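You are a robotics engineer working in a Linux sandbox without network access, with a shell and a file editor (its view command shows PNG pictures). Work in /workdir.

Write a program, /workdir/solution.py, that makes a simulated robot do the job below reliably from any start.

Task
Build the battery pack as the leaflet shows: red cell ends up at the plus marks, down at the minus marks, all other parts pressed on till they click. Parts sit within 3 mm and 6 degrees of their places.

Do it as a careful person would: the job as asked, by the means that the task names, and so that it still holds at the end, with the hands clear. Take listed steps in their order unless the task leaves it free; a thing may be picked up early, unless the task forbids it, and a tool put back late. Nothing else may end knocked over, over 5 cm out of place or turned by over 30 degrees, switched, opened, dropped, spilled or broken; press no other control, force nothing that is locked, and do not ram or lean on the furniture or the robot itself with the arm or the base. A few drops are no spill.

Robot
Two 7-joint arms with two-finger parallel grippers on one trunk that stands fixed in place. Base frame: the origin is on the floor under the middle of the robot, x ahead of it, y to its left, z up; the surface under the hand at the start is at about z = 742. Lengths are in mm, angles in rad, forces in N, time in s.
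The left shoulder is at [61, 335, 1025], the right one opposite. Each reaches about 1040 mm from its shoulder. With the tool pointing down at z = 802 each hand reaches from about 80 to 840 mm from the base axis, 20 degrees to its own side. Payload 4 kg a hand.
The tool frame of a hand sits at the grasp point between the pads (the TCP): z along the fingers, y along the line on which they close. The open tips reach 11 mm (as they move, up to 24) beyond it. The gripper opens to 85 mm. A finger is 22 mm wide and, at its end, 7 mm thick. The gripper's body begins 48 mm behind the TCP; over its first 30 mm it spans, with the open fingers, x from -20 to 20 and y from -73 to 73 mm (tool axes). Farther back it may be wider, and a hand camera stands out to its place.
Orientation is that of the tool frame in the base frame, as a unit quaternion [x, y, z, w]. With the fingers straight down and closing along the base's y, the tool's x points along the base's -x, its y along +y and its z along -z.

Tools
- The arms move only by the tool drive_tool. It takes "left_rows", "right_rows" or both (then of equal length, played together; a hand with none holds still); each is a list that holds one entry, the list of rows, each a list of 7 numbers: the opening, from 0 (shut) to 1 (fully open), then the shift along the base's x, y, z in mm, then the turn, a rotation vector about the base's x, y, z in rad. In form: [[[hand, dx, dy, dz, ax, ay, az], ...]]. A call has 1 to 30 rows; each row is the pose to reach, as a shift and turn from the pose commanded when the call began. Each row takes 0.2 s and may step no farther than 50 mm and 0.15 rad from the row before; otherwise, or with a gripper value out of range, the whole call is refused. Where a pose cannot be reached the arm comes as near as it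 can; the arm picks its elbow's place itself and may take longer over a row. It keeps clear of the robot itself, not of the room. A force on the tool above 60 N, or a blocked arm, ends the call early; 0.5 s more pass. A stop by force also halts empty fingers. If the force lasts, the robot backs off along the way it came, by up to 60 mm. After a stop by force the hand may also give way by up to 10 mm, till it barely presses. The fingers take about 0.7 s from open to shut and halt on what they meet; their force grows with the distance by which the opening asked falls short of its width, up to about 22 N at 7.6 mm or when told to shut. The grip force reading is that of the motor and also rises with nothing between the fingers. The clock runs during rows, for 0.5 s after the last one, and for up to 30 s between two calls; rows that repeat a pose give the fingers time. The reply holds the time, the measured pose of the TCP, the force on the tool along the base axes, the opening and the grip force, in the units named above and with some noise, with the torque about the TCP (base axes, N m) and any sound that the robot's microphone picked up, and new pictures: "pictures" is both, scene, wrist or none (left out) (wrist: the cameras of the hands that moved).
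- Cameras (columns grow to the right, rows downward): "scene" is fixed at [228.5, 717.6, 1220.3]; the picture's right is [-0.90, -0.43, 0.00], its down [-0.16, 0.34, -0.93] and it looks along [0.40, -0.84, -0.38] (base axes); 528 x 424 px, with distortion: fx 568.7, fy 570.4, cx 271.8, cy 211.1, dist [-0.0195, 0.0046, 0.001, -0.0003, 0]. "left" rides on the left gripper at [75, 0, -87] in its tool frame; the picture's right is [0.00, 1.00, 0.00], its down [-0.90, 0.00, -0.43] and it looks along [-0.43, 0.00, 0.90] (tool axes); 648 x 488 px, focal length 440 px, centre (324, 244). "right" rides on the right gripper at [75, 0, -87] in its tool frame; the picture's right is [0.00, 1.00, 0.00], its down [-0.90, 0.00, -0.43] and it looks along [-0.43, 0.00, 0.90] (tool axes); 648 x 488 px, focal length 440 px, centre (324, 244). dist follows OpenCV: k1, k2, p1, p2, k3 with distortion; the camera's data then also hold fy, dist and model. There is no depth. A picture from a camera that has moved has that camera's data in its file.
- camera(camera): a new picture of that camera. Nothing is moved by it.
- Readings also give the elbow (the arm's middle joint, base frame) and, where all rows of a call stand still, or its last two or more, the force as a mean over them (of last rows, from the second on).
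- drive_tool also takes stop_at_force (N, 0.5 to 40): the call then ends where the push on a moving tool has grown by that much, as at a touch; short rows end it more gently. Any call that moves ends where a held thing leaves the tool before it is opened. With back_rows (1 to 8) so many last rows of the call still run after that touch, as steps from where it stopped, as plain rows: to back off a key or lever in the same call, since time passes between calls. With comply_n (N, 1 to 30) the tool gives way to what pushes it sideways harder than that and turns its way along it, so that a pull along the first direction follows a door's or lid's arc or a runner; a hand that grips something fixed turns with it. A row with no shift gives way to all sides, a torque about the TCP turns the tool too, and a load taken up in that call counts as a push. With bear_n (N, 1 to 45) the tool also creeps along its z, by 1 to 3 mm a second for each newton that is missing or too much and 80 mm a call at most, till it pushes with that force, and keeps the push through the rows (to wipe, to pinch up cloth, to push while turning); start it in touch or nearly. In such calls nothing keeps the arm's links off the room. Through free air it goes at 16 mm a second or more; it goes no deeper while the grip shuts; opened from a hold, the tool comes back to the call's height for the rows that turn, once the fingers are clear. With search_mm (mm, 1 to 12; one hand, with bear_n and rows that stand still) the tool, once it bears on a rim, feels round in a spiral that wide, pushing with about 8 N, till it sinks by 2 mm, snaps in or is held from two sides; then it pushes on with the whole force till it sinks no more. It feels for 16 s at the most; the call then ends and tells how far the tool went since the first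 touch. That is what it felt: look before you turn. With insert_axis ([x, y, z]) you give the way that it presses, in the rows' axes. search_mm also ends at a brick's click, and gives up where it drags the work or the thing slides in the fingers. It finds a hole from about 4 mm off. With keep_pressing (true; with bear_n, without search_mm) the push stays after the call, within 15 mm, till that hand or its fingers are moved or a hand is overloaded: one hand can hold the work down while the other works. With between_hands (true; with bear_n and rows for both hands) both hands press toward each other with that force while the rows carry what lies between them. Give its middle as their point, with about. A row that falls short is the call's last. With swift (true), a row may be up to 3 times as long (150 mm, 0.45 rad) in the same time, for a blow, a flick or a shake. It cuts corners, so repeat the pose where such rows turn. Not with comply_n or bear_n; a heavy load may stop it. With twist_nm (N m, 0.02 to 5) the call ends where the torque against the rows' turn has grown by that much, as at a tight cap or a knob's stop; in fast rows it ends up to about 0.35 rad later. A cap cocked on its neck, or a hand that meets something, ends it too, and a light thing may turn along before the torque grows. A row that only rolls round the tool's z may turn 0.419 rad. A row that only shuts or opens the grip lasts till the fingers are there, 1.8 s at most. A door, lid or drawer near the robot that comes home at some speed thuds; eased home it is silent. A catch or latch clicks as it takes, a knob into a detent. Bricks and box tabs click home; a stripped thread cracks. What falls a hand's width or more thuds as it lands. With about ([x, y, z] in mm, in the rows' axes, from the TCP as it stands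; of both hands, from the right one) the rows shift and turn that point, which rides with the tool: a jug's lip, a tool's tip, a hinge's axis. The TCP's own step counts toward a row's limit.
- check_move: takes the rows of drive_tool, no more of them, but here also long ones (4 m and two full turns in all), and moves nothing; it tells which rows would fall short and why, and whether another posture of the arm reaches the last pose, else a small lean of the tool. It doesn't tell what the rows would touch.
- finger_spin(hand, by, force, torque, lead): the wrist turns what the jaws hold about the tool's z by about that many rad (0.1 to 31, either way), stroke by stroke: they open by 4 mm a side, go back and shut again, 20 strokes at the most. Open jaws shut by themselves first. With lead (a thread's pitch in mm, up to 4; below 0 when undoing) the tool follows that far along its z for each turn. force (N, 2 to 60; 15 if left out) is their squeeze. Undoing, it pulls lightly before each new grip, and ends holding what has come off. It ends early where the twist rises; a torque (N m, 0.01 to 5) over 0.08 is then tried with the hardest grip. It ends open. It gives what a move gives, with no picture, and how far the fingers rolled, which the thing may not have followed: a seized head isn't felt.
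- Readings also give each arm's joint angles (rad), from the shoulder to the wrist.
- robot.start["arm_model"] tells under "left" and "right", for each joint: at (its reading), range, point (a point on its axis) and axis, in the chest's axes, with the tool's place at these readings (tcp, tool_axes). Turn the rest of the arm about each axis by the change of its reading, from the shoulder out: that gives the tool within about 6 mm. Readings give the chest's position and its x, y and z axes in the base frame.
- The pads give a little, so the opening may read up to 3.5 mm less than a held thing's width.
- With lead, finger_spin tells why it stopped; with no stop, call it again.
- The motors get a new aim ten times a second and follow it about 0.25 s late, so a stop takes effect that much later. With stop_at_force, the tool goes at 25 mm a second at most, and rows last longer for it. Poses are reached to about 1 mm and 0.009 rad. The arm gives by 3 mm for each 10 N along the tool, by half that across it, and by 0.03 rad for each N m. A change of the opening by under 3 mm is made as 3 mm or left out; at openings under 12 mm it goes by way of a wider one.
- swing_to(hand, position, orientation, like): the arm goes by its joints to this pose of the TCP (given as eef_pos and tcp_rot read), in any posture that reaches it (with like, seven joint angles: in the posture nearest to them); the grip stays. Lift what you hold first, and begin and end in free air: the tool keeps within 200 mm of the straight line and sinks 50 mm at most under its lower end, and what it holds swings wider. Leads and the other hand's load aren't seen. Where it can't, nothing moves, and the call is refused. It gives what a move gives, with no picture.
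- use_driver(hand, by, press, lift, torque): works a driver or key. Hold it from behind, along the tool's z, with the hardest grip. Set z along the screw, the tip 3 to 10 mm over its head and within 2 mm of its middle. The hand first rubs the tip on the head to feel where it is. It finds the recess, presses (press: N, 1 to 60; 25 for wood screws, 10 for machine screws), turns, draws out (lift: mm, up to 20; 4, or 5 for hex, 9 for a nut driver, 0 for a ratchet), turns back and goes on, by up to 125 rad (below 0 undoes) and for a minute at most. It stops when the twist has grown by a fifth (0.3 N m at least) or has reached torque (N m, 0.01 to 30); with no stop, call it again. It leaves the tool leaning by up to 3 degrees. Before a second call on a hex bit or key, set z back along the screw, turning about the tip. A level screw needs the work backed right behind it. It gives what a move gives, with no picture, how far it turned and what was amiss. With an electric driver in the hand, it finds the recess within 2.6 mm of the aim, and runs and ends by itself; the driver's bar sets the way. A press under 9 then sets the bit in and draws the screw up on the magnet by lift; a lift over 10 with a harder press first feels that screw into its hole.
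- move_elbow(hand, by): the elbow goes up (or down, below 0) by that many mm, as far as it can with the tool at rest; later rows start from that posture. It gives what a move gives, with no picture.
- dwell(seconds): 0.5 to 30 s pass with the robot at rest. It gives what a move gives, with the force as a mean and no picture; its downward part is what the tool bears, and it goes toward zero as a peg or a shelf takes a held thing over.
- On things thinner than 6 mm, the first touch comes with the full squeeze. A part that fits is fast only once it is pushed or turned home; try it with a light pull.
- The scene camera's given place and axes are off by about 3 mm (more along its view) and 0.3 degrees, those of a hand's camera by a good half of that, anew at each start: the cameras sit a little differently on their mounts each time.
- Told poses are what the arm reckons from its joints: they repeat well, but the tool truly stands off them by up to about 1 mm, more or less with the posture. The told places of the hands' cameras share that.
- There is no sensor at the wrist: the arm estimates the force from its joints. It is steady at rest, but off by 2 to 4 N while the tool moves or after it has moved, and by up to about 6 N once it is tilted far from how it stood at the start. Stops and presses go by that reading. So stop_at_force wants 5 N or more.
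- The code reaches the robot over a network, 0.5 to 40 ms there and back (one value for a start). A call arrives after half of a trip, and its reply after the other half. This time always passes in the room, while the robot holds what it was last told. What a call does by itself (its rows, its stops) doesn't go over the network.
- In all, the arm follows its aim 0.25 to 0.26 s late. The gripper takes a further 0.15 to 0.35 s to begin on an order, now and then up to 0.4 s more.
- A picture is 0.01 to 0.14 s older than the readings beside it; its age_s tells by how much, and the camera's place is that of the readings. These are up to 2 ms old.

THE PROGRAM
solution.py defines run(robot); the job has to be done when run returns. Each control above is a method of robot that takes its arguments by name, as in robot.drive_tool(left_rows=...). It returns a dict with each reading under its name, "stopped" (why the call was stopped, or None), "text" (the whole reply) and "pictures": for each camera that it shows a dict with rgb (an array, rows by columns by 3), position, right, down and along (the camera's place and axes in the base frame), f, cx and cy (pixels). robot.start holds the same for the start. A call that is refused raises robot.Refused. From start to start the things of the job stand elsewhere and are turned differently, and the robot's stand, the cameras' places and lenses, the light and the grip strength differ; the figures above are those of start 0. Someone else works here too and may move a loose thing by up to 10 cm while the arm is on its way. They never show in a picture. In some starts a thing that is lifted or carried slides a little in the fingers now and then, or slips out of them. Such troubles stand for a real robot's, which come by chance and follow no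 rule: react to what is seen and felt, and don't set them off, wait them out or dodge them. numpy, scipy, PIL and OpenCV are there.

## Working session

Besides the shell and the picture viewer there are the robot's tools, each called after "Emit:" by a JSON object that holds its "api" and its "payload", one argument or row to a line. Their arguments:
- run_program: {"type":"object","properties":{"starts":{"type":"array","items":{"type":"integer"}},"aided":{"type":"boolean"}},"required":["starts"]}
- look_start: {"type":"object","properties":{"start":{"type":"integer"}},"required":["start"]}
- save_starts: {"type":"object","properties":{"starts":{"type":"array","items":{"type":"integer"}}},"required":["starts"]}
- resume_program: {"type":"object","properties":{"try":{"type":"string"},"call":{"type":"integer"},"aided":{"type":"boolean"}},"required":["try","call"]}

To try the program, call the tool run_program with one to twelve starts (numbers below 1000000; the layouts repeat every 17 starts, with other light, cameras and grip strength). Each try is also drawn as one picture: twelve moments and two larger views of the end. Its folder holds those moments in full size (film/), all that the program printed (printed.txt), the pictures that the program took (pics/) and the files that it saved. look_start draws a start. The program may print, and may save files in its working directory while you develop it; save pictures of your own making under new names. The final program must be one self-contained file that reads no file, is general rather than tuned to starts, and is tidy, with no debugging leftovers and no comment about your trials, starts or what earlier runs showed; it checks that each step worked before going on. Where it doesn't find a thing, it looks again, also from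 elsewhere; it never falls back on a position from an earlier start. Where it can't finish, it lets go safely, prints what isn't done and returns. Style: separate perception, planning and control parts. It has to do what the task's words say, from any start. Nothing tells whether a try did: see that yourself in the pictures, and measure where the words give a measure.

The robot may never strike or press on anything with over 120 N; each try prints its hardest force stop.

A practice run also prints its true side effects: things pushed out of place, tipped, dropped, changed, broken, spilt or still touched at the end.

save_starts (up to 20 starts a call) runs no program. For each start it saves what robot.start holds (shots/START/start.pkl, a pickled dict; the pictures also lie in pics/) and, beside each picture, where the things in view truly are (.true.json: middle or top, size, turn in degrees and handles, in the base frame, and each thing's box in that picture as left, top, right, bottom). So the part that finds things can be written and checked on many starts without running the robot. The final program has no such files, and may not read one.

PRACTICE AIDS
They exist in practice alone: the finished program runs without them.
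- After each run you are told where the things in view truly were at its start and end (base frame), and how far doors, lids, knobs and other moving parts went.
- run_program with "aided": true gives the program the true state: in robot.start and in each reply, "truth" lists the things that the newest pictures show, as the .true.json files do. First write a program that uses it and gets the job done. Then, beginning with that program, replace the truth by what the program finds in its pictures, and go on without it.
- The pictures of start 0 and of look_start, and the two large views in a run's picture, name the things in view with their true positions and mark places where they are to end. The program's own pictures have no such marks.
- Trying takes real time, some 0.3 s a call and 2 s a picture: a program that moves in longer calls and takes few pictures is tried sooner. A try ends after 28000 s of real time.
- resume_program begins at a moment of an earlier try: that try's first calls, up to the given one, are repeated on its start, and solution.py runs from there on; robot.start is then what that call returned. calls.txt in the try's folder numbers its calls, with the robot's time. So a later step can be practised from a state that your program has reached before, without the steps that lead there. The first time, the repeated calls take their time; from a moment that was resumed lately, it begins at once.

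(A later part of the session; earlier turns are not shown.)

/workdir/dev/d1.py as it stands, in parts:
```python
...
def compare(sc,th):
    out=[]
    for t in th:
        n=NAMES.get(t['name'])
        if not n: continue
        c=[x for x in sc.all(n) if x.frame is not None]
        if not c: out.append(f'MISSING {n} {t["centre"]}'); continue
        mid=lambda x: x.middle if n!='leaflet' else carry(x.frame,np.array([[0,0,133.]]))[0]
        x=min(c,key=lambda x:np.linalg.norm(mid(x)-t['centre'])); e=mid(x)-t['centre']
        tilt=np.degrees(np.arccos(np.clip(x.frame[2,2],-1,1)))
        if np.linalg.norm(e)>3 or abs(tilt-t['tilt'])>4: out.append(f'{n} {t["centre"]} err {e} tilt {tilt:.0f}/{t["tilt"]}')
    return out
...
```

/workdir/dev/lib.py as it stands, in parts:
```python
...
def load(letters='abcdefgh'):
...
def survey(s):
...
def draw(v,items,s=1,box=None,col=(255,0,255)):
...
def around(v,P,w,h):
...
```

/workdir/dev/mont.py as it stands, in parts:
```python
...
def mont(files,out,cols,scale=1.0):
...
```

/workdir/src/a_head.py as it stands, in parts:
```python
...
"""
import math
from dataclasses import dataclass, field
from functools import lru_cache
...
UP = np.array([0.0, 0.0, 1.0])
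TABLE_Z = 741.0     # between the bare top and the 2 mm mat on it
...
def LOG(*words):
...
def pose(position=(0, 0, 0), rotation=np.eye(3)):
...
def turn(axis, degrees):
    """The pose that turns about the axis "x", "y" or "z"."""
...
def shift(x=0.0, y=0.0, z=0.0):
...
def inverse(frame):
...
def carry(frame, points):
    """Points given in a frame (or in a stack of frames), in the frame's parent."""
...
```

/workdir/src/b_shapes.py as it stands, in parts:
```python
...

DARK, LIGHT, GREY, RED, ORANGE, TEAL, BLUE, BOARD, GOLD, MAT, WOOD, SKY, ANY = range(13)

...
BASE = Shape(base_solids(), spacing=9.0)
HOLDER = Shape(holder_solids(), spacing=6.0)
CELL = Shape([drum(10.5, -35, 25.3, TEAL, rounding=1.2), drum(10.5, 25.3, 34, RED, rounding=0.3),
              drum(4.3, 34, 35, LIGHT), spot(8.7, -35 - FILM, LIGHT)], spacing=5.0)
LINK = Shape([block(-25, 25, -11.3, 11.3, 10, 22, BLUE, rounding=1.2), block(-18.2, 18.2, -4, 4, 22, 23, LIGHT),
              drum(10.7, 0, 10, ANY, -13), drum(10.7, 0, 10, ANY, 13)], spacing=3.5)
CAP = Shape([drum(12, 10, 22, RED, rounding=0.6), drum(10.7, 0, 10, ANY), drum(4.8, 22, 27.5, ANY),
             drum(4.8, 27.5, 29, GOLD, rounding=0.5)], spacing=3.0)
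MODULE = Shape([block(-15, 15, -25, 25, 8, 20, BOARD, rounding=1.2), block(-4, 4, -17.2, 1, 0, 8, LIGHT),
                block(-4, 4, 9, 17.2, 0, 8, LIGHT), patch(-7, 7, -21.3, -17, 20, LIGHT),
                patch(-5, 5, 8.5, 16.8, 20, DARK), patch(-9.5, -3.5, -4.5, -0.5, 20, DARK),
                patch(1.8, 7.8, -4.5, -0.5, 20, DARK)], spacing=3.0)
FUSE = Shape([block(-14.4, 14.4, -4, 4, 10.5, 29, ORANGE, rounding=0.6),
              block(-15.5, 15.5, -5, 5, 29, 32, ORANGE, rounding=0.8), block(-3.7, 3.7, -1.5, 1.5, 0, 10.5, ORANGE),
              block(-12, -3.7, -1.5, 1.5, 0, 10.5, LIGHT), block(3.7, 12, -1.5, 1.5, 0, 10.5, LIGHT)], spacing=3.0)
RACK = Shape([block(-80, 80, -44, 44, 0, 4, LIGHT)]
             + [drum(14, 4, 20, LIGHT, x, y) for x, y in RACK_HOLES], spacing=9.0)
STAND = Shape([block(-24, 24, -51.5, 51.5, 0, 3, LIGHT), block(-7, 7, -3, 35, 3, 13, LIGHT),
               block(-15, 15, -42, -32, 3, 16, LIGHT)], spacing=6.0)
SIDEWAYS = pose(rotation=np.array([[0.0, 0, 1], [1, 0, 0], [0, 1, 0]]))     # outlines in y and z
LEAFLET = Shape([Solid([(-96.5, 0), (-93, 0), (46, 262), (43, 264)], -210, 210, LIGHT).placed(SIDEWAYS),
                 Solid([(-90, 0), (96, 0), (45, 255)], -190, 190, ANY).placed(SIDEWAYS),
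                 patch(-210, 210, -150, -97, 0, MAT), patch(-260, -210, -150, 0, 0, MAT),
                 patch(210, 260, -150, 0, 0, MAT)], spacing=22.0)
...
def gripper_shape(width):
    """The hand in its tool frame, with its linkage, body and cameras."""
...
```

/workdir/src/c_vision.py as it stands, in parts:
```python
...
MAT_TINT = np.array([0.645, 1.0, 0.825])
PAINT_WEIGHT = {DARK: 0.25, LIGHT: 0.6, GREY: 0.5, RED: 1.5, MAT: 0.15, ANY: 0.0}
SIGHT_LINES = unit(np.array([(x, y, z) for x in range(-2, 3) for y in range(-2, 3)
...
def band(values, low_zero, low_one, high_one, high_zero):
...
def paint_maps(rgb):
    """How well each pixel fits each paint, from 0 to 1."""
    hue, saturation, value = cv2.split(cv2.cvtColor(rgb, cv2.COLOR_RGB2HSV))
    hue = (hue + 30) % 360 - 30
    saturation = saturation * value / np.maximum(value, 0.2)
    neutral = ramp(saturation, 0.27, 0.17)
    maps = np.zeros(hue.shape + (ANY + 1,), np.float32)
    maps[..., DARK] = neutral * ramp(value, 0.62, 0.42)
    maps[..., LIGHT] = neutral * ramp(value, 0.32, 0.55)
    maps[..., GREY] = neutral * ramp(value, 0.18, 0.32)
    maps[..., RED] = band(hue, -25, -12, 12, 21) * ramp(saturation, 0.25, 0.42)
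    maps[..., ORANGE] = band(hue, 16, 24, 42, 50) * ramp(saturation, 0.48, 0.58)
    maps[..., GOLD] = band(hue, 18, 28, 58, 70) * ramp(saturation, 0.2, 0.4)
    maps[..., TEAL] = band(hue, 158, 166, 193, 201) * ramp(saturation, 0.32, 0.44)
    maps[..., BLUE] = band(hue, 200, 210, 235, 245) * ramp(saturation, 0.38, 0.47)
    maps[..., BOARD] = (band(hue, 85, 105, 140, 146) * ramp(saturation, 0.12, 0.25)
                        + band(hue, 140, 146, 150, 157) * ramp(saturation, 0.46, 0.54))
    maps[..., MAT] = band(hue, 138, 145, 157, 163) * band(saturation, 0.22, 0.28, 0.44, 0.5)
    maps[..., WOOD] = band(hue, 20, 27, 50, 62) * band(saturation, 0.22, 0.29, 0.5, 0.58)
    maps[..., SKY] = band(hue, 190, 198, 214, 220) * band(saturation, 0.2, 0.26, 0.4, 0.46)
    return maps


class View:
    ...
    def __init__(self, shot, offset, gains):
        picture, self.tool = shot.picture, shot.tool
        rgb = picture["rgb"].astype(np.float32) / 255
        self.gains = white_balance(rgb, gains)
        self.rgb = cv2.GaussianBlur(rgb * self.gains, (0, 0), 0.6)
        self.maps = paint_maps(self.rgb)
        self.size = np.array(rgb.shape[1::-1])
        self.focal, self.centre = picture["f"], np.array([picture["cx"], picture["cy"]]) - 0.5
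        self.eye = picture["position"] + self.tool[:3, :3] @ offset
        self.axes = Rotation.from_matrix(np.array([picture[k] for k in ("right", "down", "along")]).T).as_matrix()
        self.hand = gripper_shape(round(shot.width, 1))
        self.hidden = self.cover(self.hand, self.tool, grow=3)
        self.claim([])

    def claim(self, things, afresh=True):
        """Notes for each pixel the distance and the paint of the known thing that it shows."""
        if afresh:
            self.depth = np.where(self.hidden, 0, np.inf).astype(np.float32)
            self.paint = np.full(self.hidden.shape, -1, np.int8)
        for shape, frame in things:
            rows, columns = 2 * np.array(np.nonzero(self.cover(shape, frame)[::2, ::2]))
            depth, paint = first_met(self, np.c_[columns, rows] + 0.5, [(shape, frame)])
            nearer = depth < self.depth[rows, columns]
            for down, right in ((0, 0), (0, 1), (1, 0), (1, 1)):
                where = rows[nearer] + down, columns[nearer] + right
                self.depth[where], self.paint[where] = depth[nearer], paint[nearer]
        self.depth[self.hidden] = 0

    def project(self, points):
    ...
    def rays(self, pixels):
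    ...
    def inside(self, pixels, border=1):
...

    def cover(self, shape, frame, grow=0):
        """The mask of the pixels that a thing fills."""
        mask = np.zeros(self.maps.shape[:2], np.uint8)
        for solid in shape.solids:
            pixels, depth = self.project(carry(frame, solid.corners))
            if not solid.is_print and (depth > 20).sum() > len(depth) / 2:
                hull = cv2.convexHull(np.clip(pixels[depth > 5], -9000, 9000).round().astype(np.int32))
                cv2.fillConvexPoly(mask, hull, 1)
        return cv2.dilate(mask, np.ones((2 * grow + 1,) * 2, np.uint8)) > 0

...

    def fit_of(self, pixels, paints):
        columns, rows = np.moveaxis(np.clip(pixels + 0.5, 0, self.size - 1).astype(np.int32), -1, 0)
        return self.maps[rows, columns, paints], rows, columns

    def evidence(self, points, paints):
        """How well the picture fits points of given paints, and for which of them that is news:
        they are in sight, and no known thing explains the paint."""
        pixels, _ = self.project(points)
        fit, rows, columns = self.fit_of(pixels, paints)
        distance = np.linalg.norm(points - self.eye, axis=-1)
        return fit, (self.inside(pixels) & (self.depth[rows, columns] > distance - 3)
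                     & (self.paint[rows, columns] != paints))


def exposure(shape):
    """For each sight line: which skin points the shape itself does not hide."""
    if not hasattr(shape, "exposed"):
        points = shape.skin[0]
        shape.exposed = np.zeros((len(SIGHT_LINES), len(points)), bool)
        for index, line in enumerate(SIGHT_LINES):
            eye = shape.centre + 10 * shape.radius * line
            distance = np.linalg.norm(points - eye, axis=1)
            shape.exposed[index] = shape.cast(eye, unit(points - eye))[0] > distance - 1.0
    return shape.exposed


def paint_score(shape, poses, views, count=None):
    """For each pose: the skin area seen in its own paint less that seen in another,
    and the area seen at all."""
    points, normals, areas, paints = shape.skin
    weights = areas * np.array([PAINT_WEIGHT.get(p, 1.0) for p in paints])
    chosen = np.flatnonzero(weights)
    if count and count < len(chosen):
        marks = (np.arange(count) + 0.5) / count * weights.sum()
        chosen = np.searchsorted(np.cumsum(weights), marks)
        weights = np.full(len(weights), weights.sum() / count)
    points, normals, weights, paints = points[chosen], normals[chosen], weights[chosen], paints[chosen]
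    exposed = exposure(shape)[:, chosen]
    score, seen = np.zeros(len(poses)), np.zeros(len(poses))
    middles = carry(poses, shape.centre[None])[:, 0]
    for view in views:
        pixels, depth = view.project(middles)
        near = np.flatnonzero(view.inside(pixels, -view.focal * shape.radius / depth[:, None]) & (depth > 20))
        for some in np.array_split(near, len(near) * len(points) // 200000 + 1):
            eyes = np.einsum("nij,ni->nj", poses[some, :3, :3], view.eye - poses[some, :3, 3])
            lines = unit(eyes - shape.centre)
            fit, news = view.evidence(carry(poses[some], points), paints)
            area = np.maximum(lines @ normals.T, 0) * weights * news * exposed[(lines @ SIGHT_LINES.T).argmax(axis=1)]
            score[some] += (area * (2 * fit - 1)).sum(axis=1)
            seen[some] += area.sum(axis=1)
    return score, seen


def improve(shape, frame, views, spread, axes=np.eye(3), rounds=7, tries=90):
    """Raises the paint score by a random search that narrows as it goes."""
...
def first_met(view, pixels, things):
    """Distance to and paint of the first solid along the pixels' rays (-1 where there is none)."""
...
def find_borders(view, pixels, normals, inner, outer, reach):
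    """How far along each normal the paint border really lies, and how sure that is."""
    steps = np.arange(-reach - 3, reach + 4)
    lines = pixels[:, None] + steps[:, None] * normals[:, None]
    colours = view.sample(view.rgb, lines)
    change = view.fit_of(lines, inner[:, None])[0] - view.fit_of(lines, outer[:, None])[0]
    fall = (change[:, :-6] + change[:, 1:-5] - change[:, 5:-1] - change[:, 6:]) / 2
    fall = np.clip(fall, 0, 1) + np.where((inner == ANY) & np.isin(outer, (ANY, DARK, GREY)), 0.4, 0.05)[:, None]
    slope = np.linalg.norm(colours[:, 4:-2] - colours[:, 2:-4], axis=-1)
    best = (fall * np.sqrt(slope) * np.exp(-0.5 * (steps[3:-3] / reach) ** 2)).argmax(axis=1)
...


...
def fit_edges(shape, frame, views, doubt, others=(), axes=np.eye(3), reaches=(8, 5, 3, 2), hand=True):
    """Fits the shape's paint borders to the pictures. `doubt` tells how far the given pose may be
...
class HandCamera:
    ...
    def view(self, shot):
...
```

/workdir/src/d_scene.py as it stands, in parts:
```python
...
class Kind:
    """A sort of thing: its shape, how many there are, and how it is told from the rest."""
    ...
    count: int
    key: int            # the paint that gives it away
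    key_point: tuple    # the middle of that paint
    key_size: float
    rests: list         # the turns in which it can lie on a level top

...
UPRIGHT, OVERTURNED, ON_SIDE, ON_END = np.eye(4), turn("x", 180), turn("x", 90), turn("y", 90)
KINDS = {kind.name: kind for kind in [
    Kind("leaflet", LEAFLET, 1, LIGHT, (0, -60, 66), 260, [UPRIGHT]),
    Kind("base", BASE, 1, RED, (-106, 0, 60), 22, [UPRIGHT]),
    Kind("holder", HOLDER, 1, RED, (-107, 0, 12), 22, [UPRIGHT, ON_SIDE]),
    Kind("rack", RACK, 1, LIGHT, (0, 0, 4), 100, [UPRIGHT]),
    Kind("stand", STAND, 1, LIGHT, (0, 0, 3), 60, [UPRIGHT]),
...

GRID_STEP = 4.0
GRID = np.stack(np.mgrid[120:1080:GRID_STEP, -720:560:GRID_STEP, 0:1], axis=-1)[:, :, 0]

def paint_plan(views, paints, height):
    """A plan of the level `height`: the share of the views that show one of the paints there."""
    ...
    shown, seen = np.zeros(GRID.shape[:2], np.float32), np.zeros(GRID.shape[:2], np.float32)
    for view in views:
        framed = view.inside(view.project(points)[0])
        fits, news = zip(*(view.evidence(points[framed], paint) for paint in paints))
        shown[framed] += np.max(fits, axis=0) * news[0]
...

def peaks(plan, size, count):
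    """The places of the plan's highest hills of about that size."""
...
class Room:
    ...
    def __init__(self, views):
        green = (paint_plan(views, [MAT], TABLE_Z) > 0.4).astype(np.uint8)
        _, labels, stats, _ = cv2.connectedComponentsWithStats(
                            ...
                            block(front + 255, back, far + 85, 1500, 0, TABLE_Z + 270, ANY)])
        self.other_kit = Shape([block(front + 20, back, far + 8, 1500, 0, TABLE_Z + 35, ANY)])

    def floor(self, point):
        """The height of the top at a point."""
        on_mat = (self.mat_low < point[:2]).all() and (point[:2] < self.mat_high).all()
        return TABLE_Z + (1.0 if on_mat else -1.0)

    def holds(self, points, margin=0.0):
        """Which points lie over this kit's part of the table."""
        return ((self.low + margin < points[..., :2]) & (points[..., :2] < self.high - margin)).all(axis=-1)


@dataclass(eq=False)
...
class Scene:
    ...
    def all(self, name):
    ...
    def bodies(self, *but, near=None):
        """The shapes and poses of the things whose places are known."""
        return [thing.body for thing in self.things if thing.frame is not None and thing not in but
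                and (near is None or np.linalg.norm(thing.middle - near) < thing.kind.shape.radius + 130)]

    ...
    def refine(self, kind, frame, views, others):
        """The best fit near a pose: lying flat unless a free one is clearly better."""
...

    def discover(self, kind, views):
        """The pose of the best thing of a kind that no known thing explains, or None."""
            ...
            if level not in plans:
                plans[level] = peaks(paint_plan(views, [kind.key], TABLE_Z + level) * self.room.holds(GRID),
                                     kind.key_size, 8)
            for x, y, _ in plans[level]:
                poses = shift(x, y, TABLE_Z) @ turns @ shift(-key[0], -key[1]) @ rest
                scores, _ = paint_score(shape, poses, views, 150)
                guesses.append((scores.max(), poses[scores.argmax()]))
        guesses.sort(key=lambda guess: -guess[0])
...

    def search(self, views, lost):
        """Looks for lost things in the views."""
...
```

```bash
cd /workdir && python - <<'EOF'
s=open('src/c_vision.py').read()
s=s.replace('MAT: 0.15,','MAT: 2.0,')
open('src/c_vision.py','w').write(s)
s=open('src/d_scene.py').read()
s=s.replace('''                scores, _ = paint_score(shape, poses, views, 150)
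''','''                scores = paint_score(shape, poses, views, 150)[0] * self.room.holds(poses[:, :3, 3])
''')
s=s.replace('''peaks(paint_plan(views, [kind.key], TABLE_Z + level) * self.room.holds(GRID),
                                     kind.key_size, 8)''','''peaks(paint_plan(views, [kind.key], TABLE_Z + level, self.room.holds(GRID)),
                                     kind.key_size, 8)''')
s=s.replace('def paint_plan(views, paints, height):','def paint_plan(views, paints, height, within=True):')
s=s.replace('framed = view.inside(view.project(points)[0])','framed = view.inside(view.project(points)[0]) & within')
open('src/d_scene.py','w').write(s)
EOF
python -m cProfile -s tottime dev/d1.py -v 0 | head -60
```

```text
leaflet [779.8 -65.8 874. ] found 0.08 len 11360 ratio 0.56 seen 377794
leaflet [ 557.3 -397.2  874. ] found 0.05 len 7355 ratio 0.22 seen 115034
base [ 569.  -111.5  783.6] found 0.80 len 13695 ratio 0.81 seen 40794
holder [687.3  10.6 751.1] found 0.90 len 5868 ratio 0.67 seen 18979
rack [861.6 -64.8 752. ] found 0.12 len 1616 ratio 0.77 seen 23781
rack [572.9 191.9 752. ] found 0.75 len 2387 ratio 0.49 seen 32449
stand [ 673.3 -226.5  750. ] found 0.81 len 1686 ratio 0.91 seen 13917
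cell [532.4 215.3 781. ] found 0.62 len 734 ratio 0.66 seen 3184
cell [717.  279.6 775.1] found 0.84 len 478 ratio 0.54 seen 2938
cell [493.8 126.1 777.1] found 0.83 len 790 ratio 0.67 seen 2648
cell [572.7 215.5 781.1] found 0.66 len 536 ratio 0.57 seen 2090
cell [633.  167.5 781.1] found 0.86 len 724 ratio 0.19 seen 4349
cell [592.2 167.1 781. ] found 0.54 len 494 ratio 0.53 seen 1704
cell [810.7 104.1 758.6] found 0.19 len 588 ratio -0.54 seen 562
cell [809.1 103.9 760. ] found 0.19 len 588 ratio -0.56 seen 562
link [ 489.7 -194.3  753.5] found 0.90 len 1502 ratio 0.87 seen 5492
link [ 382.  -296.6  751.5] found 0.95 len 1046 ratio 0.79 seen 4317
link [ 718.1 -417.2  753.5] found 0.90 len 1016 ratio 0.81 seen 4288
module [407.7 -88.9 750.1] found 0.87 len 1044 ratio 0.79 seen 4046
fuse [ 617.6 -341.6  746.6] found 0.94 len 820 ratio 0.89 seen 4029
cap [ 688.2 -320.9  756.5] found 0.87 len 698 ratio 0.89 seen 3089
== 0 [ 458. -430.] [978. 278.] lost ['leaflet', 'cell'] 17.6
    cell [371.0, 68.0, 775.0] err [122.84  58.07   2.06] tilt 0/0
    MISSING leaflet [844.0, -18.0, 875.0]
         5993358 function calls (5978611 primitive calls) in 18.528 seconds

   Ordered by: internal time

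   ncalls  tottime  percall  cumtime  percall filename:lineno(function)
   158255    3.174    0.000    3.174    0.000 {method 'reduce' of 'numpy.ufunc' objects}
    30393    2.507    0.000    2.507    0.000 built.py:380(project)
    16984    1.669    0.000    1.669    0.000 {method 'reduceat' of 'numpy.ufunc' objects}
     9713    1.522    0.000    7.462    0.001 built.py:415(evidence)
    24076    1.313    0.000    4.413    0.000 built.py:158(cast)
    11623    1.002    0.000    1.711    0.000 built.py:411(fit_of)
      847    0.671    0.001    9.840    0.012 built.py:437(paint_score)
    23418    0.670    0.000    0.703    0.000 built.py:52(carry)
    21258    0.639    0.000    2.181    0.000 built.py:393(inside)
    16747    0.537    0.000    0.537    0.000 _methods.py:98(_clip)
    63591    0.341    0.000    1.687    0.000 _linalg.py:2623(norm)
   198126    0.325    0.000    0.506    0.000 numeric.py:1420(normalize_axis_tuple)
    29145    0.314    0.000    1.082    0.000 numeric.py:1556(cross)
     1832    0.272    0.000    4.402    0.002 built.py:489(outline)
    99058    0.219    0.000    0.823    0.000 numeric.py:1482(moveaxis)
       13    0.217    0.017    0.308    0.024 built.py:326(paint_maps)
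    92273    0.153    0.000    0.153    0.000 {method 'astype' of 'numpy.ndarray' objects}
     5672    0.142    0.000    3.886    0.001 built.py:478(first_met)
      955    0.131    0.000    0.499    0.001 built.py:524(find_borders)
      792    0.095    0.000    0.731    0.001 built.py:657(<genexpr>)
       36    0.088    0.002    2.008    0.056 built.py:651(paint_plan)
860397/859083    0.087    0.000    0.087    0.000 {built-in method builtins.len}
     6812    0.081    0.000    0.110    0.000 _index_tricks_impl.py:344(__getitem__)
    21142    0.073    0.000    0.231    0.000 built.py:57(unit)
       58    0.071    0.001    5.259    0.091 built.py:550(fit_edges)
    62314    0.066    0.000    0.112    0.000 numeric.py:324(full)
     1530    0.064    0.000    0.066    0.000 built.py:65(nudged)
   396252    0.063    0.000    0.093    0.000 numeric.py:1469(<genexpr>)
   359521    0.057    0.000    0.057    0.000 {built-in method builtins.isinstance}
      955    0.055    0.000    0.055    0.000 {remap}
   453700    0.052    0.000    0.052    0.000 {method 'get' of 'dict' objects}
```

```bash
cd /workdir && python - <<'EOF'
s=open('src/c_vision.py').read()
a=s.index('    def fit_of('); b=s.index('def exposure(')
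s=s[:a]+'''    def fit_of(self, pixels, paints):
        columns, rows = np.moveaxis(np.clip(pixels + 0.5, 0, self.size - 1).astype(np.int32), -1, 0)
        return self.maps[rows, columns, paints]

    def evidence(self, frames, points, paints):
        """For points in each of a stack of frames: how well the picture fits their paints, and
        whether that is news, which it is if they are in sight and no known thing explains the paint."""
        matrices = (self.lens @ frames).astype(np.float32)
        across, down, depth = np.swapaxes(matrices[..., :3] @ points.T.astype(np.float32) + matrices[..., 3:], 0, 1)
        depth = np.maximum(depth, 1)
        columns = np.clip(across / depth + 0.5, 0, self.size[0] - 1).astype(np.int32)
        index = np.clip(down / depth + 0.5, 0, self.size[1] - 1).astype(np.int32) * int(self.size[0]) + columns
        return (self.maps.take(index * (ANY + 1) + paints),
                (self.depth.take(index) > depth - 3) & (self.paint.take(index) != paints))


'''+s[b:]
s=s.replace('''        self.hand = gripper_shape(''','''        self.lens = np.array([[self.focal, 0, self.centre[0]], [0, self.focal, self.centre[1]], [0, 0, 1]]
                             ) @ inverse(pose(self.eye, self.axes))[:3]
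        self.hand = gripper_shape(''')
s=s.replace('''grow=3)
        self.claim([])''','''grow=3)
        self.hidden[[0, -1]] = self.hidden[:, [0, -1]] = True
        self.claim([])''')
s=s.replace('''            depth, paint = first_met(self, np.c_[columns, rows] + 0.5, [(shape, frame)])
''','''            pixels = np.c_[columns, rows] + 0.5
            distance, paint = first_met(self, pixels, [(shape, frame)])
            depth = distance * (self.rays(pixels) @ self.axes[:, 2])
''').replace('the distance and the paint of the known','the depth and the paint of the known')
s=s.replace('view.evidence(carry(poses[some], points), paints)','view.evidence(poses[some], points, paints)')
s=s.replace('''        for some in np.array_split(near, len(near) * len(points) // 200000 + 1):''','''        for some in np.array_split(near, len(near) * len(points) // 100000 + 1) if len(near) else ():''')
s=s.replace('view.fit_of(lines, inner[:, None])[0] - view.fit_of(lines, outer[:, None])[0]','view.fit_of(lines, inner[:, None]) - view.fit_of(lines, outer[:, None])')
s=s.replace('''        for view in views:
            spacing''','''        for view in (view for view in views if view.frames(shape, frame)):
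            spacing''')
s=s.replace('''    def cover(self, shape''','''    def frames(self, shape, frames):
        """Whether a thing may show in the picture, for a pose or a stack of poses."""
        pixels, depth = self.project(carry(frames, shape.centre[None])[..., 0, :])
        return self.inside(pixels, -1.3 * self.focal * shape.radius / depth[..., None]) & (depth > 20)

    def cover(self, shape''')
s=s.replace('''    middles = carry(poses, shape.centre[None])[:, 0]
    for view in views:
        pixels, depth = view.project(middles)
        near = np.flatnonzero(view.inside(pixels, -view.focal * shape.radius / depth[:, None]) & (depth > 20))
''','''    for view in views:
        near = np.flatnonzero(view.frames(shape, poses))
''')
open('src/c_vision.py','w').write(s)
s=open('src/d_scene.py').read()
a=s.index('def paint_plan('); b=s.index('def peaks(')
s=s[:a]+'''def paint_plan(views, paint, height):
    """A plan of the level `height`: the share of the views that show a paint there."""
    fits, news = np.array([view.evidence(shift(z=height)[None], GRID.reshape(-1, 3), paint) for view in views]
                          ).swapaxes(0, 1)
    return ((fits * news).sum(axis=0) / (news.sum(axis=0) + 0.3)).reshape(GRID.shape[:2])


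'''+s[b:]
s=s.replace('paint_plan(views, [MAT], TABLE_Z)','paint_plan(views, MAT, TABLE_Z)')
s=s.replace('''peaks(paint_plan(views, [kind.key], TABLE_Z + level, self.room.holds(GRID)),''','''peaks(paint_plan(views, kind.key, TABLE_Z + level) * self.room.holds(GRID),''')
s=s.replace('''    Kind("leaflet", LEAFLET, 1, LIGHT, (0, -60, 66), 260, [UPRIGHT]),
''','')
s=s.replace('''TABLE_Z + 35, ANY)])
''','''TABLE_Z + 35, ANY)])
        self.fixtures = [(self.walls, np.eye(4)), (self.other_kit, np.eye(4)), (LEAFLET, self.find_leaflet(views))]

    def find_leaflet(self, views):
        """The leaflet stands on the mat and faces the robot."""
        (front, right), (back, left) = self.mat_low, self.mat_high
        poses = np.array([shift(x, y, TABLE_Z + 1) @ turn("z", yaw) for x in np.arange(front + 150, back, 30)
                          for y in np.arange(right + 150, left - 120, 40) for yaw in range(-120, -50, 12)])
        frame = poses[paint_score(LEAFLET, poses, views, 120)[0].argmax()]
        frame = improve(LEAFLET, frame, views, [20, 20, 0, 0, 0, 0.1])
        return fit_edges(LEAFLET, frame, views, [9, 9, 0.1, 1e-4, 1e-4, 0.03], reaches=(14, 5)).frame
''')
s=s.replace('''        """The shapes and poses of the things whose places are known."""
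        return [thing.body''','''        """The shapes and poses of the fixtures and of the things whose places are known."""
        return self.room.fixtures + [thing.body''').replace('''if thing.frame is not None and thing not in but
                and (near''','''if thing.frame is not None
                                     and thing not in but and (near''')
open('src/d_scene.py','w').write(s)
s=open('dev/d1.py').read()
s=s.replace("        c=[x for x in sc.all(n)","        if n=='leaflet':\n            e=sc.room.fixtures[2][1][:2,3]-t['centre'][:2]\n            if np.linalg.norm(e)>3: out.append(f'leaflet err {e}')\n            continue\n        c=[x for x in sc.all(n)")
open('dev/d1.py','w').write(s)
EOF
python dev/d1.py -v 0; cat > dev/d2.py <<'EOF'
from lib import *
s=int(sys.argv[1]); P=[float(a) for a in sys.argv[2:5]]
views,th,cams=survey(s); items=[(KINDS[n].shape,T) for n,T in pickle.load(open(f'data/sc{s}.pkl','rb')) if T is not None]
mont([draw(v,items,3,around(v,P,130,130)) for v in views if v.inside(v.project(np.array(P))[0],-20)],'dev/m1.png',4)
EOF
python dev/d2.py 0 371 68 775
```

```text
base [ 569.  -111.5  783.6] found 0.80 len 13705 ratio 0.81 seen 40819
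holder [687.3  10.7 751.1] found 0.94 len 2344 ratio 0.57 seen 8810
rack [572.9 191.9 752. ] found 0.75 len 2387 ratio 0.49 seen 32487
stand [ 673.3 -226.5  750. ] found 0.81 len 1686 ratio 0.91 seen 13931
cell [532.4 215.4 781. ] found 0.62 len 734 ratio 0.66 seen 3194
cell [717.  279.6 775.1] found 0.84 len 478 ratio 0.54 seen 2938
cell [493.8 126.1 777.1] found 0.83 len 790 ratio 0.67 seen 2648
cell [572.7 215.5 781.1] found 0.66 len 536 ratio 0.54 seen 2133
cell [633.  167.6 781.1] found 0.85 len 722 ratio 0.18 seen 4387
cell [592.2 167.1 781. ] found 0.55 len 498 ratio 0.50 seen 1725
link [ 489.7 -194.3  753.5] found 0.90 len 1502 ratio 0.87 seen 5492
link [ 382.  -296.6  751.5] found 0.97 len 1014 ratio 0.79 seen 4317
link [ 718.1 -417.2  753.5] found 1.00 len 822 ratio 0.81 seen 4303
module [407.7 -88.9 750.1] found 0.87 len 1044 ratio 0.79 seen 4046
fuse [ 617.6 -341.6  746.6] found 0.94 len 820 ratio 0.89 seen 4029
cap [ 688.2 -320.9  756.5] found 0.95 len 584 ratio 0.89 seen 3097
== 0 [ 458. -430.] [978. 278.] lost ['cell'] 6.6
    cell [371.0, 68.0, 775.0] err [122.84  58.07   2.06] tilt 0/0
    leaflet err [-42.56 -32.26]
```

View /workdir/dev/m1.png

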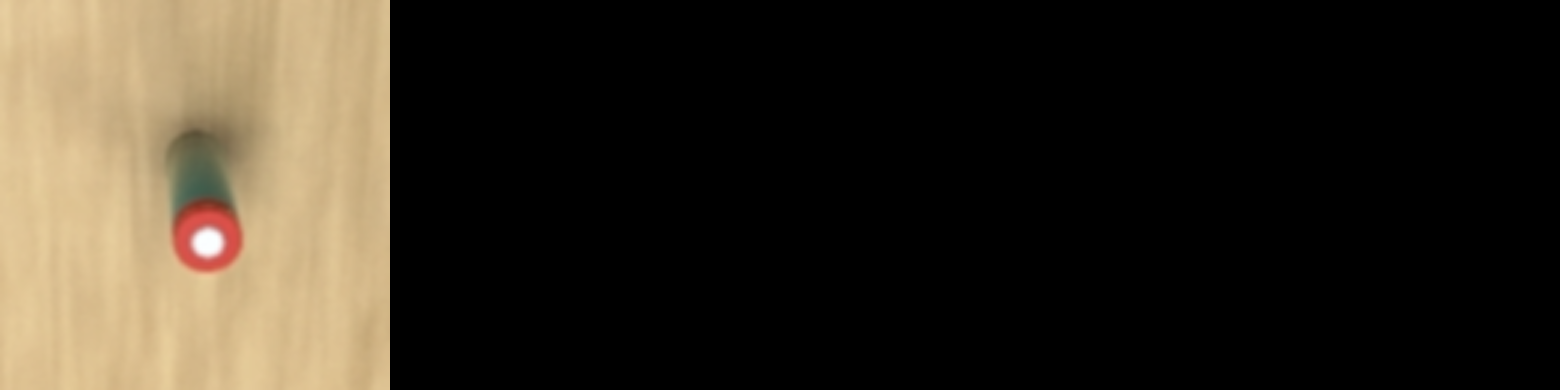

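```bash
cd /workdir && python - <<'EOF'
s=open('src/b_shapes.py').read()
s=s.replace('MAT, WOOD, SKY, ANY = range(13)','MAT, CLUTTER, ANY = range(12)')
s=s.replace('(43, 264)], -210, 210, LIGHT)','(43, 264)], -210, 210, CLUTTER)')
open('src/b_shapes.py','w').write(s)
s=open('src/c_vision.py').read()
s=s.replace('''    maps[..., WOOD] = band''','''    wood = band''').replace('''    maps[..., SKY] = band(hue, 190, 198, 214, 220) * band(saturation, 0.2, 0.26, 0.4, 0.46)
''','''    maps[..., CLUTTER] = 1 - np.maximum(maps[..., MAT], wood)
''')
s=s.replace('MAT: 2.0,','CLUTTER: 0.4,')
open('src/c_vision.py','w').write(s)
s=open('src/d_scene.py').read()
a=s.index('    key: int '); b=s.index('    rests: list')
s=s[:a]+'''    keys: list          # the paints that give it away, each with its middle and its size
'''+s[b:]
a=s.index('    Kind("base"'); b=s.index('GRID_STEP =')
s=s[:a]+'''    Kind("base", BASE, 1, [(RED, (-106, 0, 60), 22)], [UPRIGHT]),
    Kind("holder", HOLDER, 1, [(RED, (-107, 0, 12), 22)], [UPRIGHT, ON_SIDE]),
    Kind("rack", RACK, 1, [(LIGHT, (0, 0, 4), 100)], [UPRIGHT]),
    Kind("stand", STAND, 1, [(LIGHT, (0, 0, 3), 60)], [UPRIGHT]),
    Kind("cell", CELL, 7, [(TEAL, (0, 0, 0), 20), (RED, (0, 0, 32), 18), (LIGHT, (0, 0, -35), 14)],
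         [UPRIGHT, OVERTURNED, ON_SIDE]),
    Kind("link", LINK, 3, [(BLUE, (0, 0, 16), 28)], [UPRIGHT, OVERTURNED, ON_SIDE, ON_END]),
    Kind("module", MODULE, 1, [(BOARD, (0, 0, 14), 30)],
         [UPRIGHT, OVERTURNED, ON_SIDE, turn("x", -90), ON_END, turn("y", -90)]),
    Kind("fuse", FUSE, 1, [(ORANGE, (0, 0, 21), 20)], [turn("x", 88), OVERTURNED, ON_END, UPRIGHT]),
    Kind("cap", CAP, 1, [(RED, (0, 0, 16), 20)], [UPRIGHT, ON_SIDE, OVERTURNED])]}

'''+s[b:]
a=s.index('    def discover('); b=s.index('    def search(')
s=s[:a]+'''    def guesses(self, kind, views):
        """Rough poses round the patches of a kind's paints that no known thing explains, best first."""
        turns = np.array([turn("z", angle) for angle in range(0, 360, 15 if kind.shape.radius < 100 else 5)])
        guesses = []
        for rest, (paint, point, size) in itertools.product(map(kind.resting, kind.rests), kind.keys):
            x, y, height = carry(rest, np.array([point], float))[0]
            if height > 3 or len(kind.keys) == 1:
                plan = paint_plan(views, paint, TABLE_Z + height) * self.room.holds(GRID)
                for place in peaks(plan, size, 4 + kind.count):
                    poses = pose(place + TABLE_Z * UP) @ turns @ shift(-x, -y) @ rest
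                    scores = paint_score(kind.shape, poses, views, 150)[0]
                    guesses.append((scores.max(), poses[scores.argmax()]))
        return [frame for _, frame in sorted(guesses, key=lambda guess: -guess[0])]

    def discover(self, kind, views):
        """The pose of the best thing of a kind that no known thing explains, or None."""
        shape, spread = kind.shape, max(5.0, kind.keys[0][2] / 6)
        tilt = 0.15 if shape.radius < 50 else 0.0
        poses = [improve(shape, frame, views, [spread, spread, 20 * tilt, tilt, tilt, 0.12])
                 for frame in self.guesses(kind, views)[:4]]
        scores = paint_score(shape, np.array(poses), views)[0] if poses else []
        for index in np.argsort(scores)[::-1][:3]:
            fit = self.refine(kind, poses[index], views, self.bodies(near=poses[index][:3, 3]))
            score, seen = paint_score(shape, fit.frame[None], views)
            LOG(kind.name, carry(fit.frame, shape.centre[None])[0].round(1), 'found %.2f len %d ratio %.2f seen %d' % (fit.found, fit.length, score[0] / (seen[0] + 1), seen[0]))
            if fit.found > 0.35 and fit.length > 40 and score[0] > 0.1 * seen[0]:
                return fit.frame
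        return None

'''+s[b:]
open('src/d_scene.py','w').write(s)
s=open('src/a_head.py').read()
s=s.replace('import math\n','import itertools\nimport math\n')
open('src/a_head.py','w').write(s)
EOF
(python dev/d1.py -v 0 1 2 3 4 5 6 7 8 > /tmp/a.txt & python dev/d1.py -v 9 10 11 12 13 14 15 16 > /tmp/b.txt; wait); cat /tmp/a.txt /tmp/b.txt | awk '/^==|^   /{print;next} {for(i=1;i<=NF;i++){if($i=="found")f=$(i+1); if($i=="ratio")r=$(i+1)} if(f<0.5||r<0.25)print}'
```

```text
holder [594.3 165.6 751.1] found 0.20 len 4747 ratio 0.33 seen 11383
holder [583.5 167.6 757.5] found 0.14 len 3702 ratio 0.27 seen 12059
holder [585.  187.2 757.5] found 0.14 len 2586 ratio 0.10 seen 10888
cell [633.  167.6 781.1] found 0.86 len 732 ratio 0.18 seen 4436
cell [691.4  97.5 753.2] found 0.39 len 126 ratio 0.71 seen 812
== 0 [ 458. -430.] [978. 278.] lost ['holder'] 17.8
    cell [371.0, 68.0, 775.0] err [122.83  58.07   2.06] tilt 0/0
    MISSING holder [688.0, 10.0, 751.0]
    leaflet err [-61.93 -41.51]
cell [553.1 168.3 781.1] found 0.88 len 510 ratio 0.13 seen 2967
link [ 407.4 -258.2  753.4] found 0.41 len 890 ratio 0.26 seen 2812
module [660.6 -95.1 752. ] found 0.46 len 1532 ratio 0.80 seen 6993
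== 1 [ 458. -430.] [978. 278.] lost [] 15.0
    link [406.0, -258.0, 751.0] err [ 1.43 -0.16  2.35] tilt 118/0
    leaflet err [3.86 0.05]
holder [695.1  84.  751.1] found 0.19 len 4996 ratio 0.03 seen 14489
holder [698.2  69.4 757.5] found 0.17 len 3082 ratio 0.01 seen 11789
holder [721.7 114.8 751.1] found 0.13 len 4629 ratio -0.04 seen 11951
rack [667.5 102.5 752. ] found 0.70 len 2308 ratio 0.19 seen 35942
== 2 [ 558. -530.] [1078.  178.] lost ['holder'] 15.9
    MISSING holder [773.0, -130.0, 751.0]
    fuse [617.0, -443.0, 747.0] err [ 0.79 -2.87 -0.44] tilt 88/88
    stand [773.0, -327.0, 750.0] err [ 147.8  -141.53   -0.  ] tilt 0/0
stand [ 691.3 -181.7  750. ] found 0.18 len 360 ratio 0.45 seen 2026
cell [661.4 238.3 781. ] found 0.67 len 542 ratio 0.14 seen 3414
cell [567.4 191.5 781.1] found 0.85 len 462 ratio 0.09 seen 2696
cell [ 766.6 -281.6  754.7] found 0.39 len 68 ratio 0.96 seen 109
== 3 [ 458. -430.] [978. 278.] lost [] 15.4
    cell [568.0, 191.0, 781.0] err [39.01 -2.21  0.05] tilt 180/0
    leaflet err [-70.23  17.36]
    stand [673.0, -228.0, 750.0] err [188.27 320.91  -0.  ] tilt 0/0
holder [840.3  74.2 757.5] found 0.15 len 1595 ratio 0.71 seen 7935
rack [876.5  66.6 752. ] found 0.26 len 787 ratio 0.59 seen 14974
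rack [828.9  49.9 752. ] found 0.06 len 777 ratio 0.42 seen 13041
rack [640.3 161.9 752. ] found 0.12 len 2359 ratio -0.19 seen 36481
stand [846.2  73.1 750. ] found 0.37 len 732 ratio 0.82 seen 7537
cell [660.6 119.2 777.1] found 0.38 len 1360 ratio 0.19 seen 5781
cell [621.6 121.7 781.7] found 0.56 len 1152 ratio 0.22 seen 5445
cell [643.1 168.2 777.1] found 0.41 len 992 ratio 0.12 seen 4337
cell [ 744.9 -287.   746.8] found 0.00 len 0 ratio 0.98 seen 622
cell [851.2  10.4 742.2] found 0.07 len 126 ratio 0.76 seen 186
cell [1052.1  100.3  758.6] found 0.05 len 114 ratio 0.49 seen 202
== 4 [ 510. -482.] [1030.  226.] lost ['rack', 'cell'] 17.3
    cell [443.0, 7.0, 775.0] err [178.64 114.7    6.68] tilt 3/0
    cell [660.0, 119.0, 781.0] err [ 0.58  0.19 -3.94] tilt 180/180
    cell [642.0, 168.0, 781.0] err [ 1.06  0.22 -3.94] tilt 180/180
    MISSING rack [641.0, 144.0, 752.0]
    stand [723.0, -277.0, 750.0] err [123.18 350.14   0.  ] tilt 0/0
    leaflet err [-78.13 -49.98]
cell [554.1 167.6 781.1] found 0.86 len 524 ratio 0.14 seen 3105
== 5 [ 458. -430.] [978. 278.] lost [] 13.0
    fuse [572.0, -247.0, 748.0] err [ 0.69  0.27 -1.46] tilt 88/75
    leaflet err [3.05 0.18]
cell [931.7 208.2 744.7] found 0.18 len 58 ratio 0.99 seen 142
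cell [939.3 191.9 742.9] found 0.04 len 38 ratio 0.99 seen 142
cell [936.3 207.4 745.8] found 0.15 len 56 ratio 0.99 seen 142
== 6 [ 458. -430.] [978. 278.] lost ['cell'] 12.9
    base [388.0, -23.0, 783.0] err [ 0.17 -0.7   3.72] tilt 0/0
    cell [713.0, 87.0, 777.0] err [  8.53 114.42   0.05] tilt 0/0
    module [558.0, -304.0, 752.0] err [ 1.92 -0.88 -0.43] tilt 16/0
    stand [673.0, -228.0, 750.0] err [148.21 407.57  -0.  ] tilt 0/0
    leaflet err [-103.59  -50.72]
cell [594.5  67.7 773.4] found 0.44 len 706 ratio 0.49 seen 1522
module [ 490.  -159.6  752. ] found 0.48 len 1346 ratio 0.73 seen 6190
== 7 [ 458. -530.] [978. 178.] lost [] 10.8
    cell [300.0, -46.0, 775.0] err [-3.8  -1.59  6.36] tilt 9/0
    cell [593.0, 67.0, 781.0] err [ 1.46  0.69 -7.64] tilt 178/180
    link [481.0, -484.0, 753.0] err [ 1.27 -1.36 -2.95] tilt 4/0
    stand [673.0, -328.0, 750.0] err [131.83 354.59   0.  ] tilt 0/0
    leaflet err [-69.64 -14.18]
cell [542.9 112.1 781. ] found 0.49 len 630 ratio 0.66 seen 794
== 8 [ 458. -530.] [978. 178.] lost [] 6.9
    leaflet err [ 3.38 -0.33]
cell [645.3 233.1 781. ] found 0.73 len 596 ratio 0.15 seen 3373
cell [594.9 186.3 781. ] found 0.49 len 482 ratio 0.37 seen 1501
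cell [784.8 138.6 745.7] found 0.01 len 350 ratio 0.96 seen 521
cell [779.4 164.3 743.9] found 0.02 len 348 ratio 0.65 seen 504
cell [289.6 -35.5 775.7] found 0.34 len 90 ratio 0.52 seen 112
module [ 834.5 -300.2  752.1] found 0.36 len 862 ratio 0.69 seen 4884
== 9 [ 458. -430.] [978. 278.] lost ['cell'] 15.4
    cell [556.0, 187.0, 781.0] err [38.92 -0.71  0.05] tilt 180/0
    link [750.0, -315.0, 753.0] err [2.86 1.39 0.52] tilt 0/0
    leaflet err [4.03 0.95]
    stand [673.0, -228.0, 750.0] err [2.14 0.99 3.56] tilt 3/0
cell [539.8 147.  781.1] found 0.90 len 576 ratio 0.19 seen 3169
module [ 784.  -211.2  765.6] found 0.26 len 10 ratio 0.57 seen 664
module [425.4  27.8 765. ] found 0.31 len 478 ratio 0.19 seen 1963
module [426.7  31.1 765. ] found 0.35 len 430 ratio 0.20 seen 1842
== 10 [ 458. -430.] [978. 278.] lost ['module'] 14.7
    MISSING module [430.0, 39.0, 750.0]
stand [878.7 143.2 750. ] found 0.23 len 580 ratio 0.66 seen 5489
stand [975.2 153.5 750. ] found 0.14 len 270 ratio 0.86 seen 2846
stand [1098.   192.2  748. ] found 0.13 len 108 ratio 0.86 seen 1870
== 11 [ 558. -482.] [1078.  226.] lost ['stand'] 13.8
    cell [453.0, 93.0, 775.0] err [181.31  71.64   6.05] tilt 180/0
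    holder [763.0, -43.0, 751.0] err [43.58  4.46  0.1 ] tilt 0/0
    link [505.0, -200.0, 751.0] err [-0.21 -0.19  3.24] tilt 1/0
    cap [754.0, -366.0, 756.0] err [164.6  483.76  -1.91] tilt 90/0
    fuse [698.0, -154.0, 747.0] err [-1.34  0.26  5.57] tilt 82/88
    MISSING stand [773.0, -278.0, 750.0]
    leaflet err [-158.43 -111.91]
module [ 939.5 -370.8  766.7] found 0.00 len 0 ratio 0.00 seen 0
module [ 946.1 -368.3  764.5] found 0.00 len 0 ratio 0.00 seen 0
== 12 [ 458. -430.] [978. 278.] lost ['module'] 15.4
    MISSING module [721.0, -294.0, 752.0]
    fuse [368.0, -123.0, 745.0] err [-0.29  0.83  0.14] tilt 100/88
    stand [688.0, -267.0, 750.0] err [154.93 355.81   0.  ] tilt 0/0
    leaflet err [-85.05  -8.35]
holder [ 719.7 -486.9  755.5] found 0.15 len 1823 ratio 0.11 seen 12713
holder [730.7 165.6 751.1] found 0.31 len 4380 ratio 0.14 seen 12209
holder [1024.1  226.7  757.5] found 0.15 len 395 ratio 0.71 seen 1407
stand [882.1 164.1 750. ] found 0.29 len 480 ratio 0.78 seen 4130
stand [882.1 157.9 750. ] found 0.25 len 480 ratio 0.77 seen 4070
stand [907.5 204.2 750. ] found 0.29 len 416 ratio 0.69 seen 4319
link [ 912.6 -336.8  753.3] found 0.37 len 62 ratio 0.30 seen 323
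fuse [ 747.3 -318.1  752.3] found 0.44 len 218 ratio 0.65 seen 2076
== 13 [ 558. -430.] [1078.  278.] lost ['holder', 'stand'] 14.0
    MISSING holder [803.0, -2.0, 751.0]
    link [928.0, -328.0, 753.0] err [-15.42  -8.77   0.3 ] tilt 90/0
    link [722.0, -62.0, 753.0] err [-7.28 -0.41 15.75] tilt 49/0
    fuse [750.0, -322.0, 747.0] err [-2.71  3.91  5.34] tilt 13/88
    MISSING stand [773.0, -227.0, 750.0]
stand [1037.3 -411.5  748. ] found 0.04 len 184 ratio 0.99 seen 2206
stand [1036.  -182.5  748. ] found 0.09 len 178 ratio 0.92 seen 2252
stand [1059.8 -437.4  748. ] found 0.15 len 94 ratio 1.00 seen 2127
link [ 455.8 -282.5  749.9] found 0.24 len 444 ratio -0.13 seen 1170
link [ 472.  -273.7  754.7] found 0.24 len 552 ratio -0.38 seen 1190
module [441.4 -81.  755.9] found 0.35 len 514 ratio 0.32 seen 1518
module [450.5 -81.7 764.3] found 0.33 len 612 ratio 0.20 seen 2308
module [441.9 -79.9 758.5] found 0.24 len 532 ratio 0.27 seen 1405
== 14 [ 510. -478.] [1030.  226.] lost ['stand', 'link', 'module'] 14.0
    holder [720.0, -88.0, 751.0] err [ 7.19 -0.77  0.1 ] tilt 0/0
    link [731.0, -367.0, 753.0] err [ 17.96 -71.08   0.5 ] tilt 0/0
    link [463.0, -280.0, 751.0] err [ 1.09 -1.89  3.37] tilt 136/0
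    MISSING module [451.0, -81.0, 750.0]
    MISSING stand [723.0, -277.0, 750.0]
    leaflet err [-207.12    8.18]
cell [683.1  48.8 781.1] found 0.84 len 698 ratio 0.24 seen 4462
== 15 [ 458. -530.] [978. 178.] lost [] 12.6
    leaflet err [ 2.7 -8.5]
base [685.8 -69.2 783.5] found 0.26 len 1005 ratio 0.68 seen 7357
base [805.   89.8 783.5] found 0.17 len 1359 ratio -0.41 seen 3278
base [885.3 207.2 783.5] found 0.12 len 2934 ratio -0.24 seen 16045
stand [888.6 169.3 750. ] found 0.41 len 320 ratio 0.98 seen 3329
cell [676.8  34.1 769.3] found 0.13 len 408 ratio 0.73 seen 2206
cell [ 650.7 -299.6  745.4] found 0.26 len 340 ratio 0.24 seen 2567
cell [955.2 153.  742.1] found 0.26 len 64 ratio 0.78 seen 362
link [974.2  95.6 754.6] found 0.50 len 76 ratio 0.23 seen 441
module [ 435.8 -152.2  749.7] found 0.47 len 832 ratio 0.64 seen 3549
cap [ 624.4 -297.5  756.5] found 0.47 len 656 ratio 0.57 seen 3445
== 16 [ 558. -430.] [1078.  278.] lost ['base', 'cell'] 15.7
    MISSING base [667.0, -72.0, 783.0]
    cell [736.0, 67.0, 777.0] err [-43.95 101.08   4.05] tilt 180/0
    cell [757.0, 283.0, 753.0] err [ 0.19  2.02 -2.41] tilt 90/90
    link [467.0, -307.0, 751.0] err [-1.39 -3.25  0.49] tilt 0/0
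    link [563.0, -39.0, 753.0] err [ 3.88 -3.47 -9.57] tilt 2/0
    link [749.0, -125.0, 753.0] err [-182.12   82.53   -9.57] tilt 2/0
    cap [622.0, -294.0, 756.0] err [ 2.36 -3.53  0.5 ] tilt 0/0
    module [435.0, -150.0, 750.0] err [ 0.81 -2.16 -0.34] tilt 9/0
    fuse [704.0, -364.0, 747.0] err [ 3.03 -4.4  -5.04] tilt 87/88
    stand [773.0, -227.0, 750.0] err [115.61 396.27   0.  ] tilt 0/0
```

```bash
cd /workdir && cat > dev/d3.py <<'EOF'
from lib import *
COL=np.array([(40,40,40),(255,255,255),(150,150,150),(0,0,255),(0,140,255),(200,200,0),(255,60,0),(0,255,0),(0,220,220),(70,110,60),(200,0,200)])
def classes(v):
    m=v.maps[...,:CLUTTER].copy(); m[...,GOLD]=0; m[...,GREY]=0; k=m.argmax(-1); im=COL[k]*m.max(-1)[...,None]
    wood=(1-v.maps[...,CLUTTER])*(v.maps[...,MAT]<0.1); im=im+wood[...,None]*[90,130,170]+(1-np.maximum(m.max(-1),wood))[...,None]*[200,0,200]
    return im.clip(0,255).astype(np.uint8)
if __name__=='__main__':
    ims=[]
    for a in sys.argv[1:]:
        s,ks=a.split(':'); views,th,cams=survey(int(s))
        for k in ks.split(','): v=views[int(k)]; print(s,k,v.gains); ims+= [draw(v,[]),classes(v)]
    mont(ims,'dev/m1.png',4,0.75)
EOF
python dev/d3.py 0:4,10 14:4,10 16:10,8 13:9 6:4
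```

```text
0 4 [0.99 1.   1.02]
0 10 [1.03 1.   1.  ]
14 4 [0.97 1.   1.03]
14 10 [0.94 1.   1.02]
16 10 [1.06 1.   0.98]
16 8 [1.07 1.   0.97]
13 9 [0.91 1.   1.06]
6 4 [0.97 1.   1.03]
```

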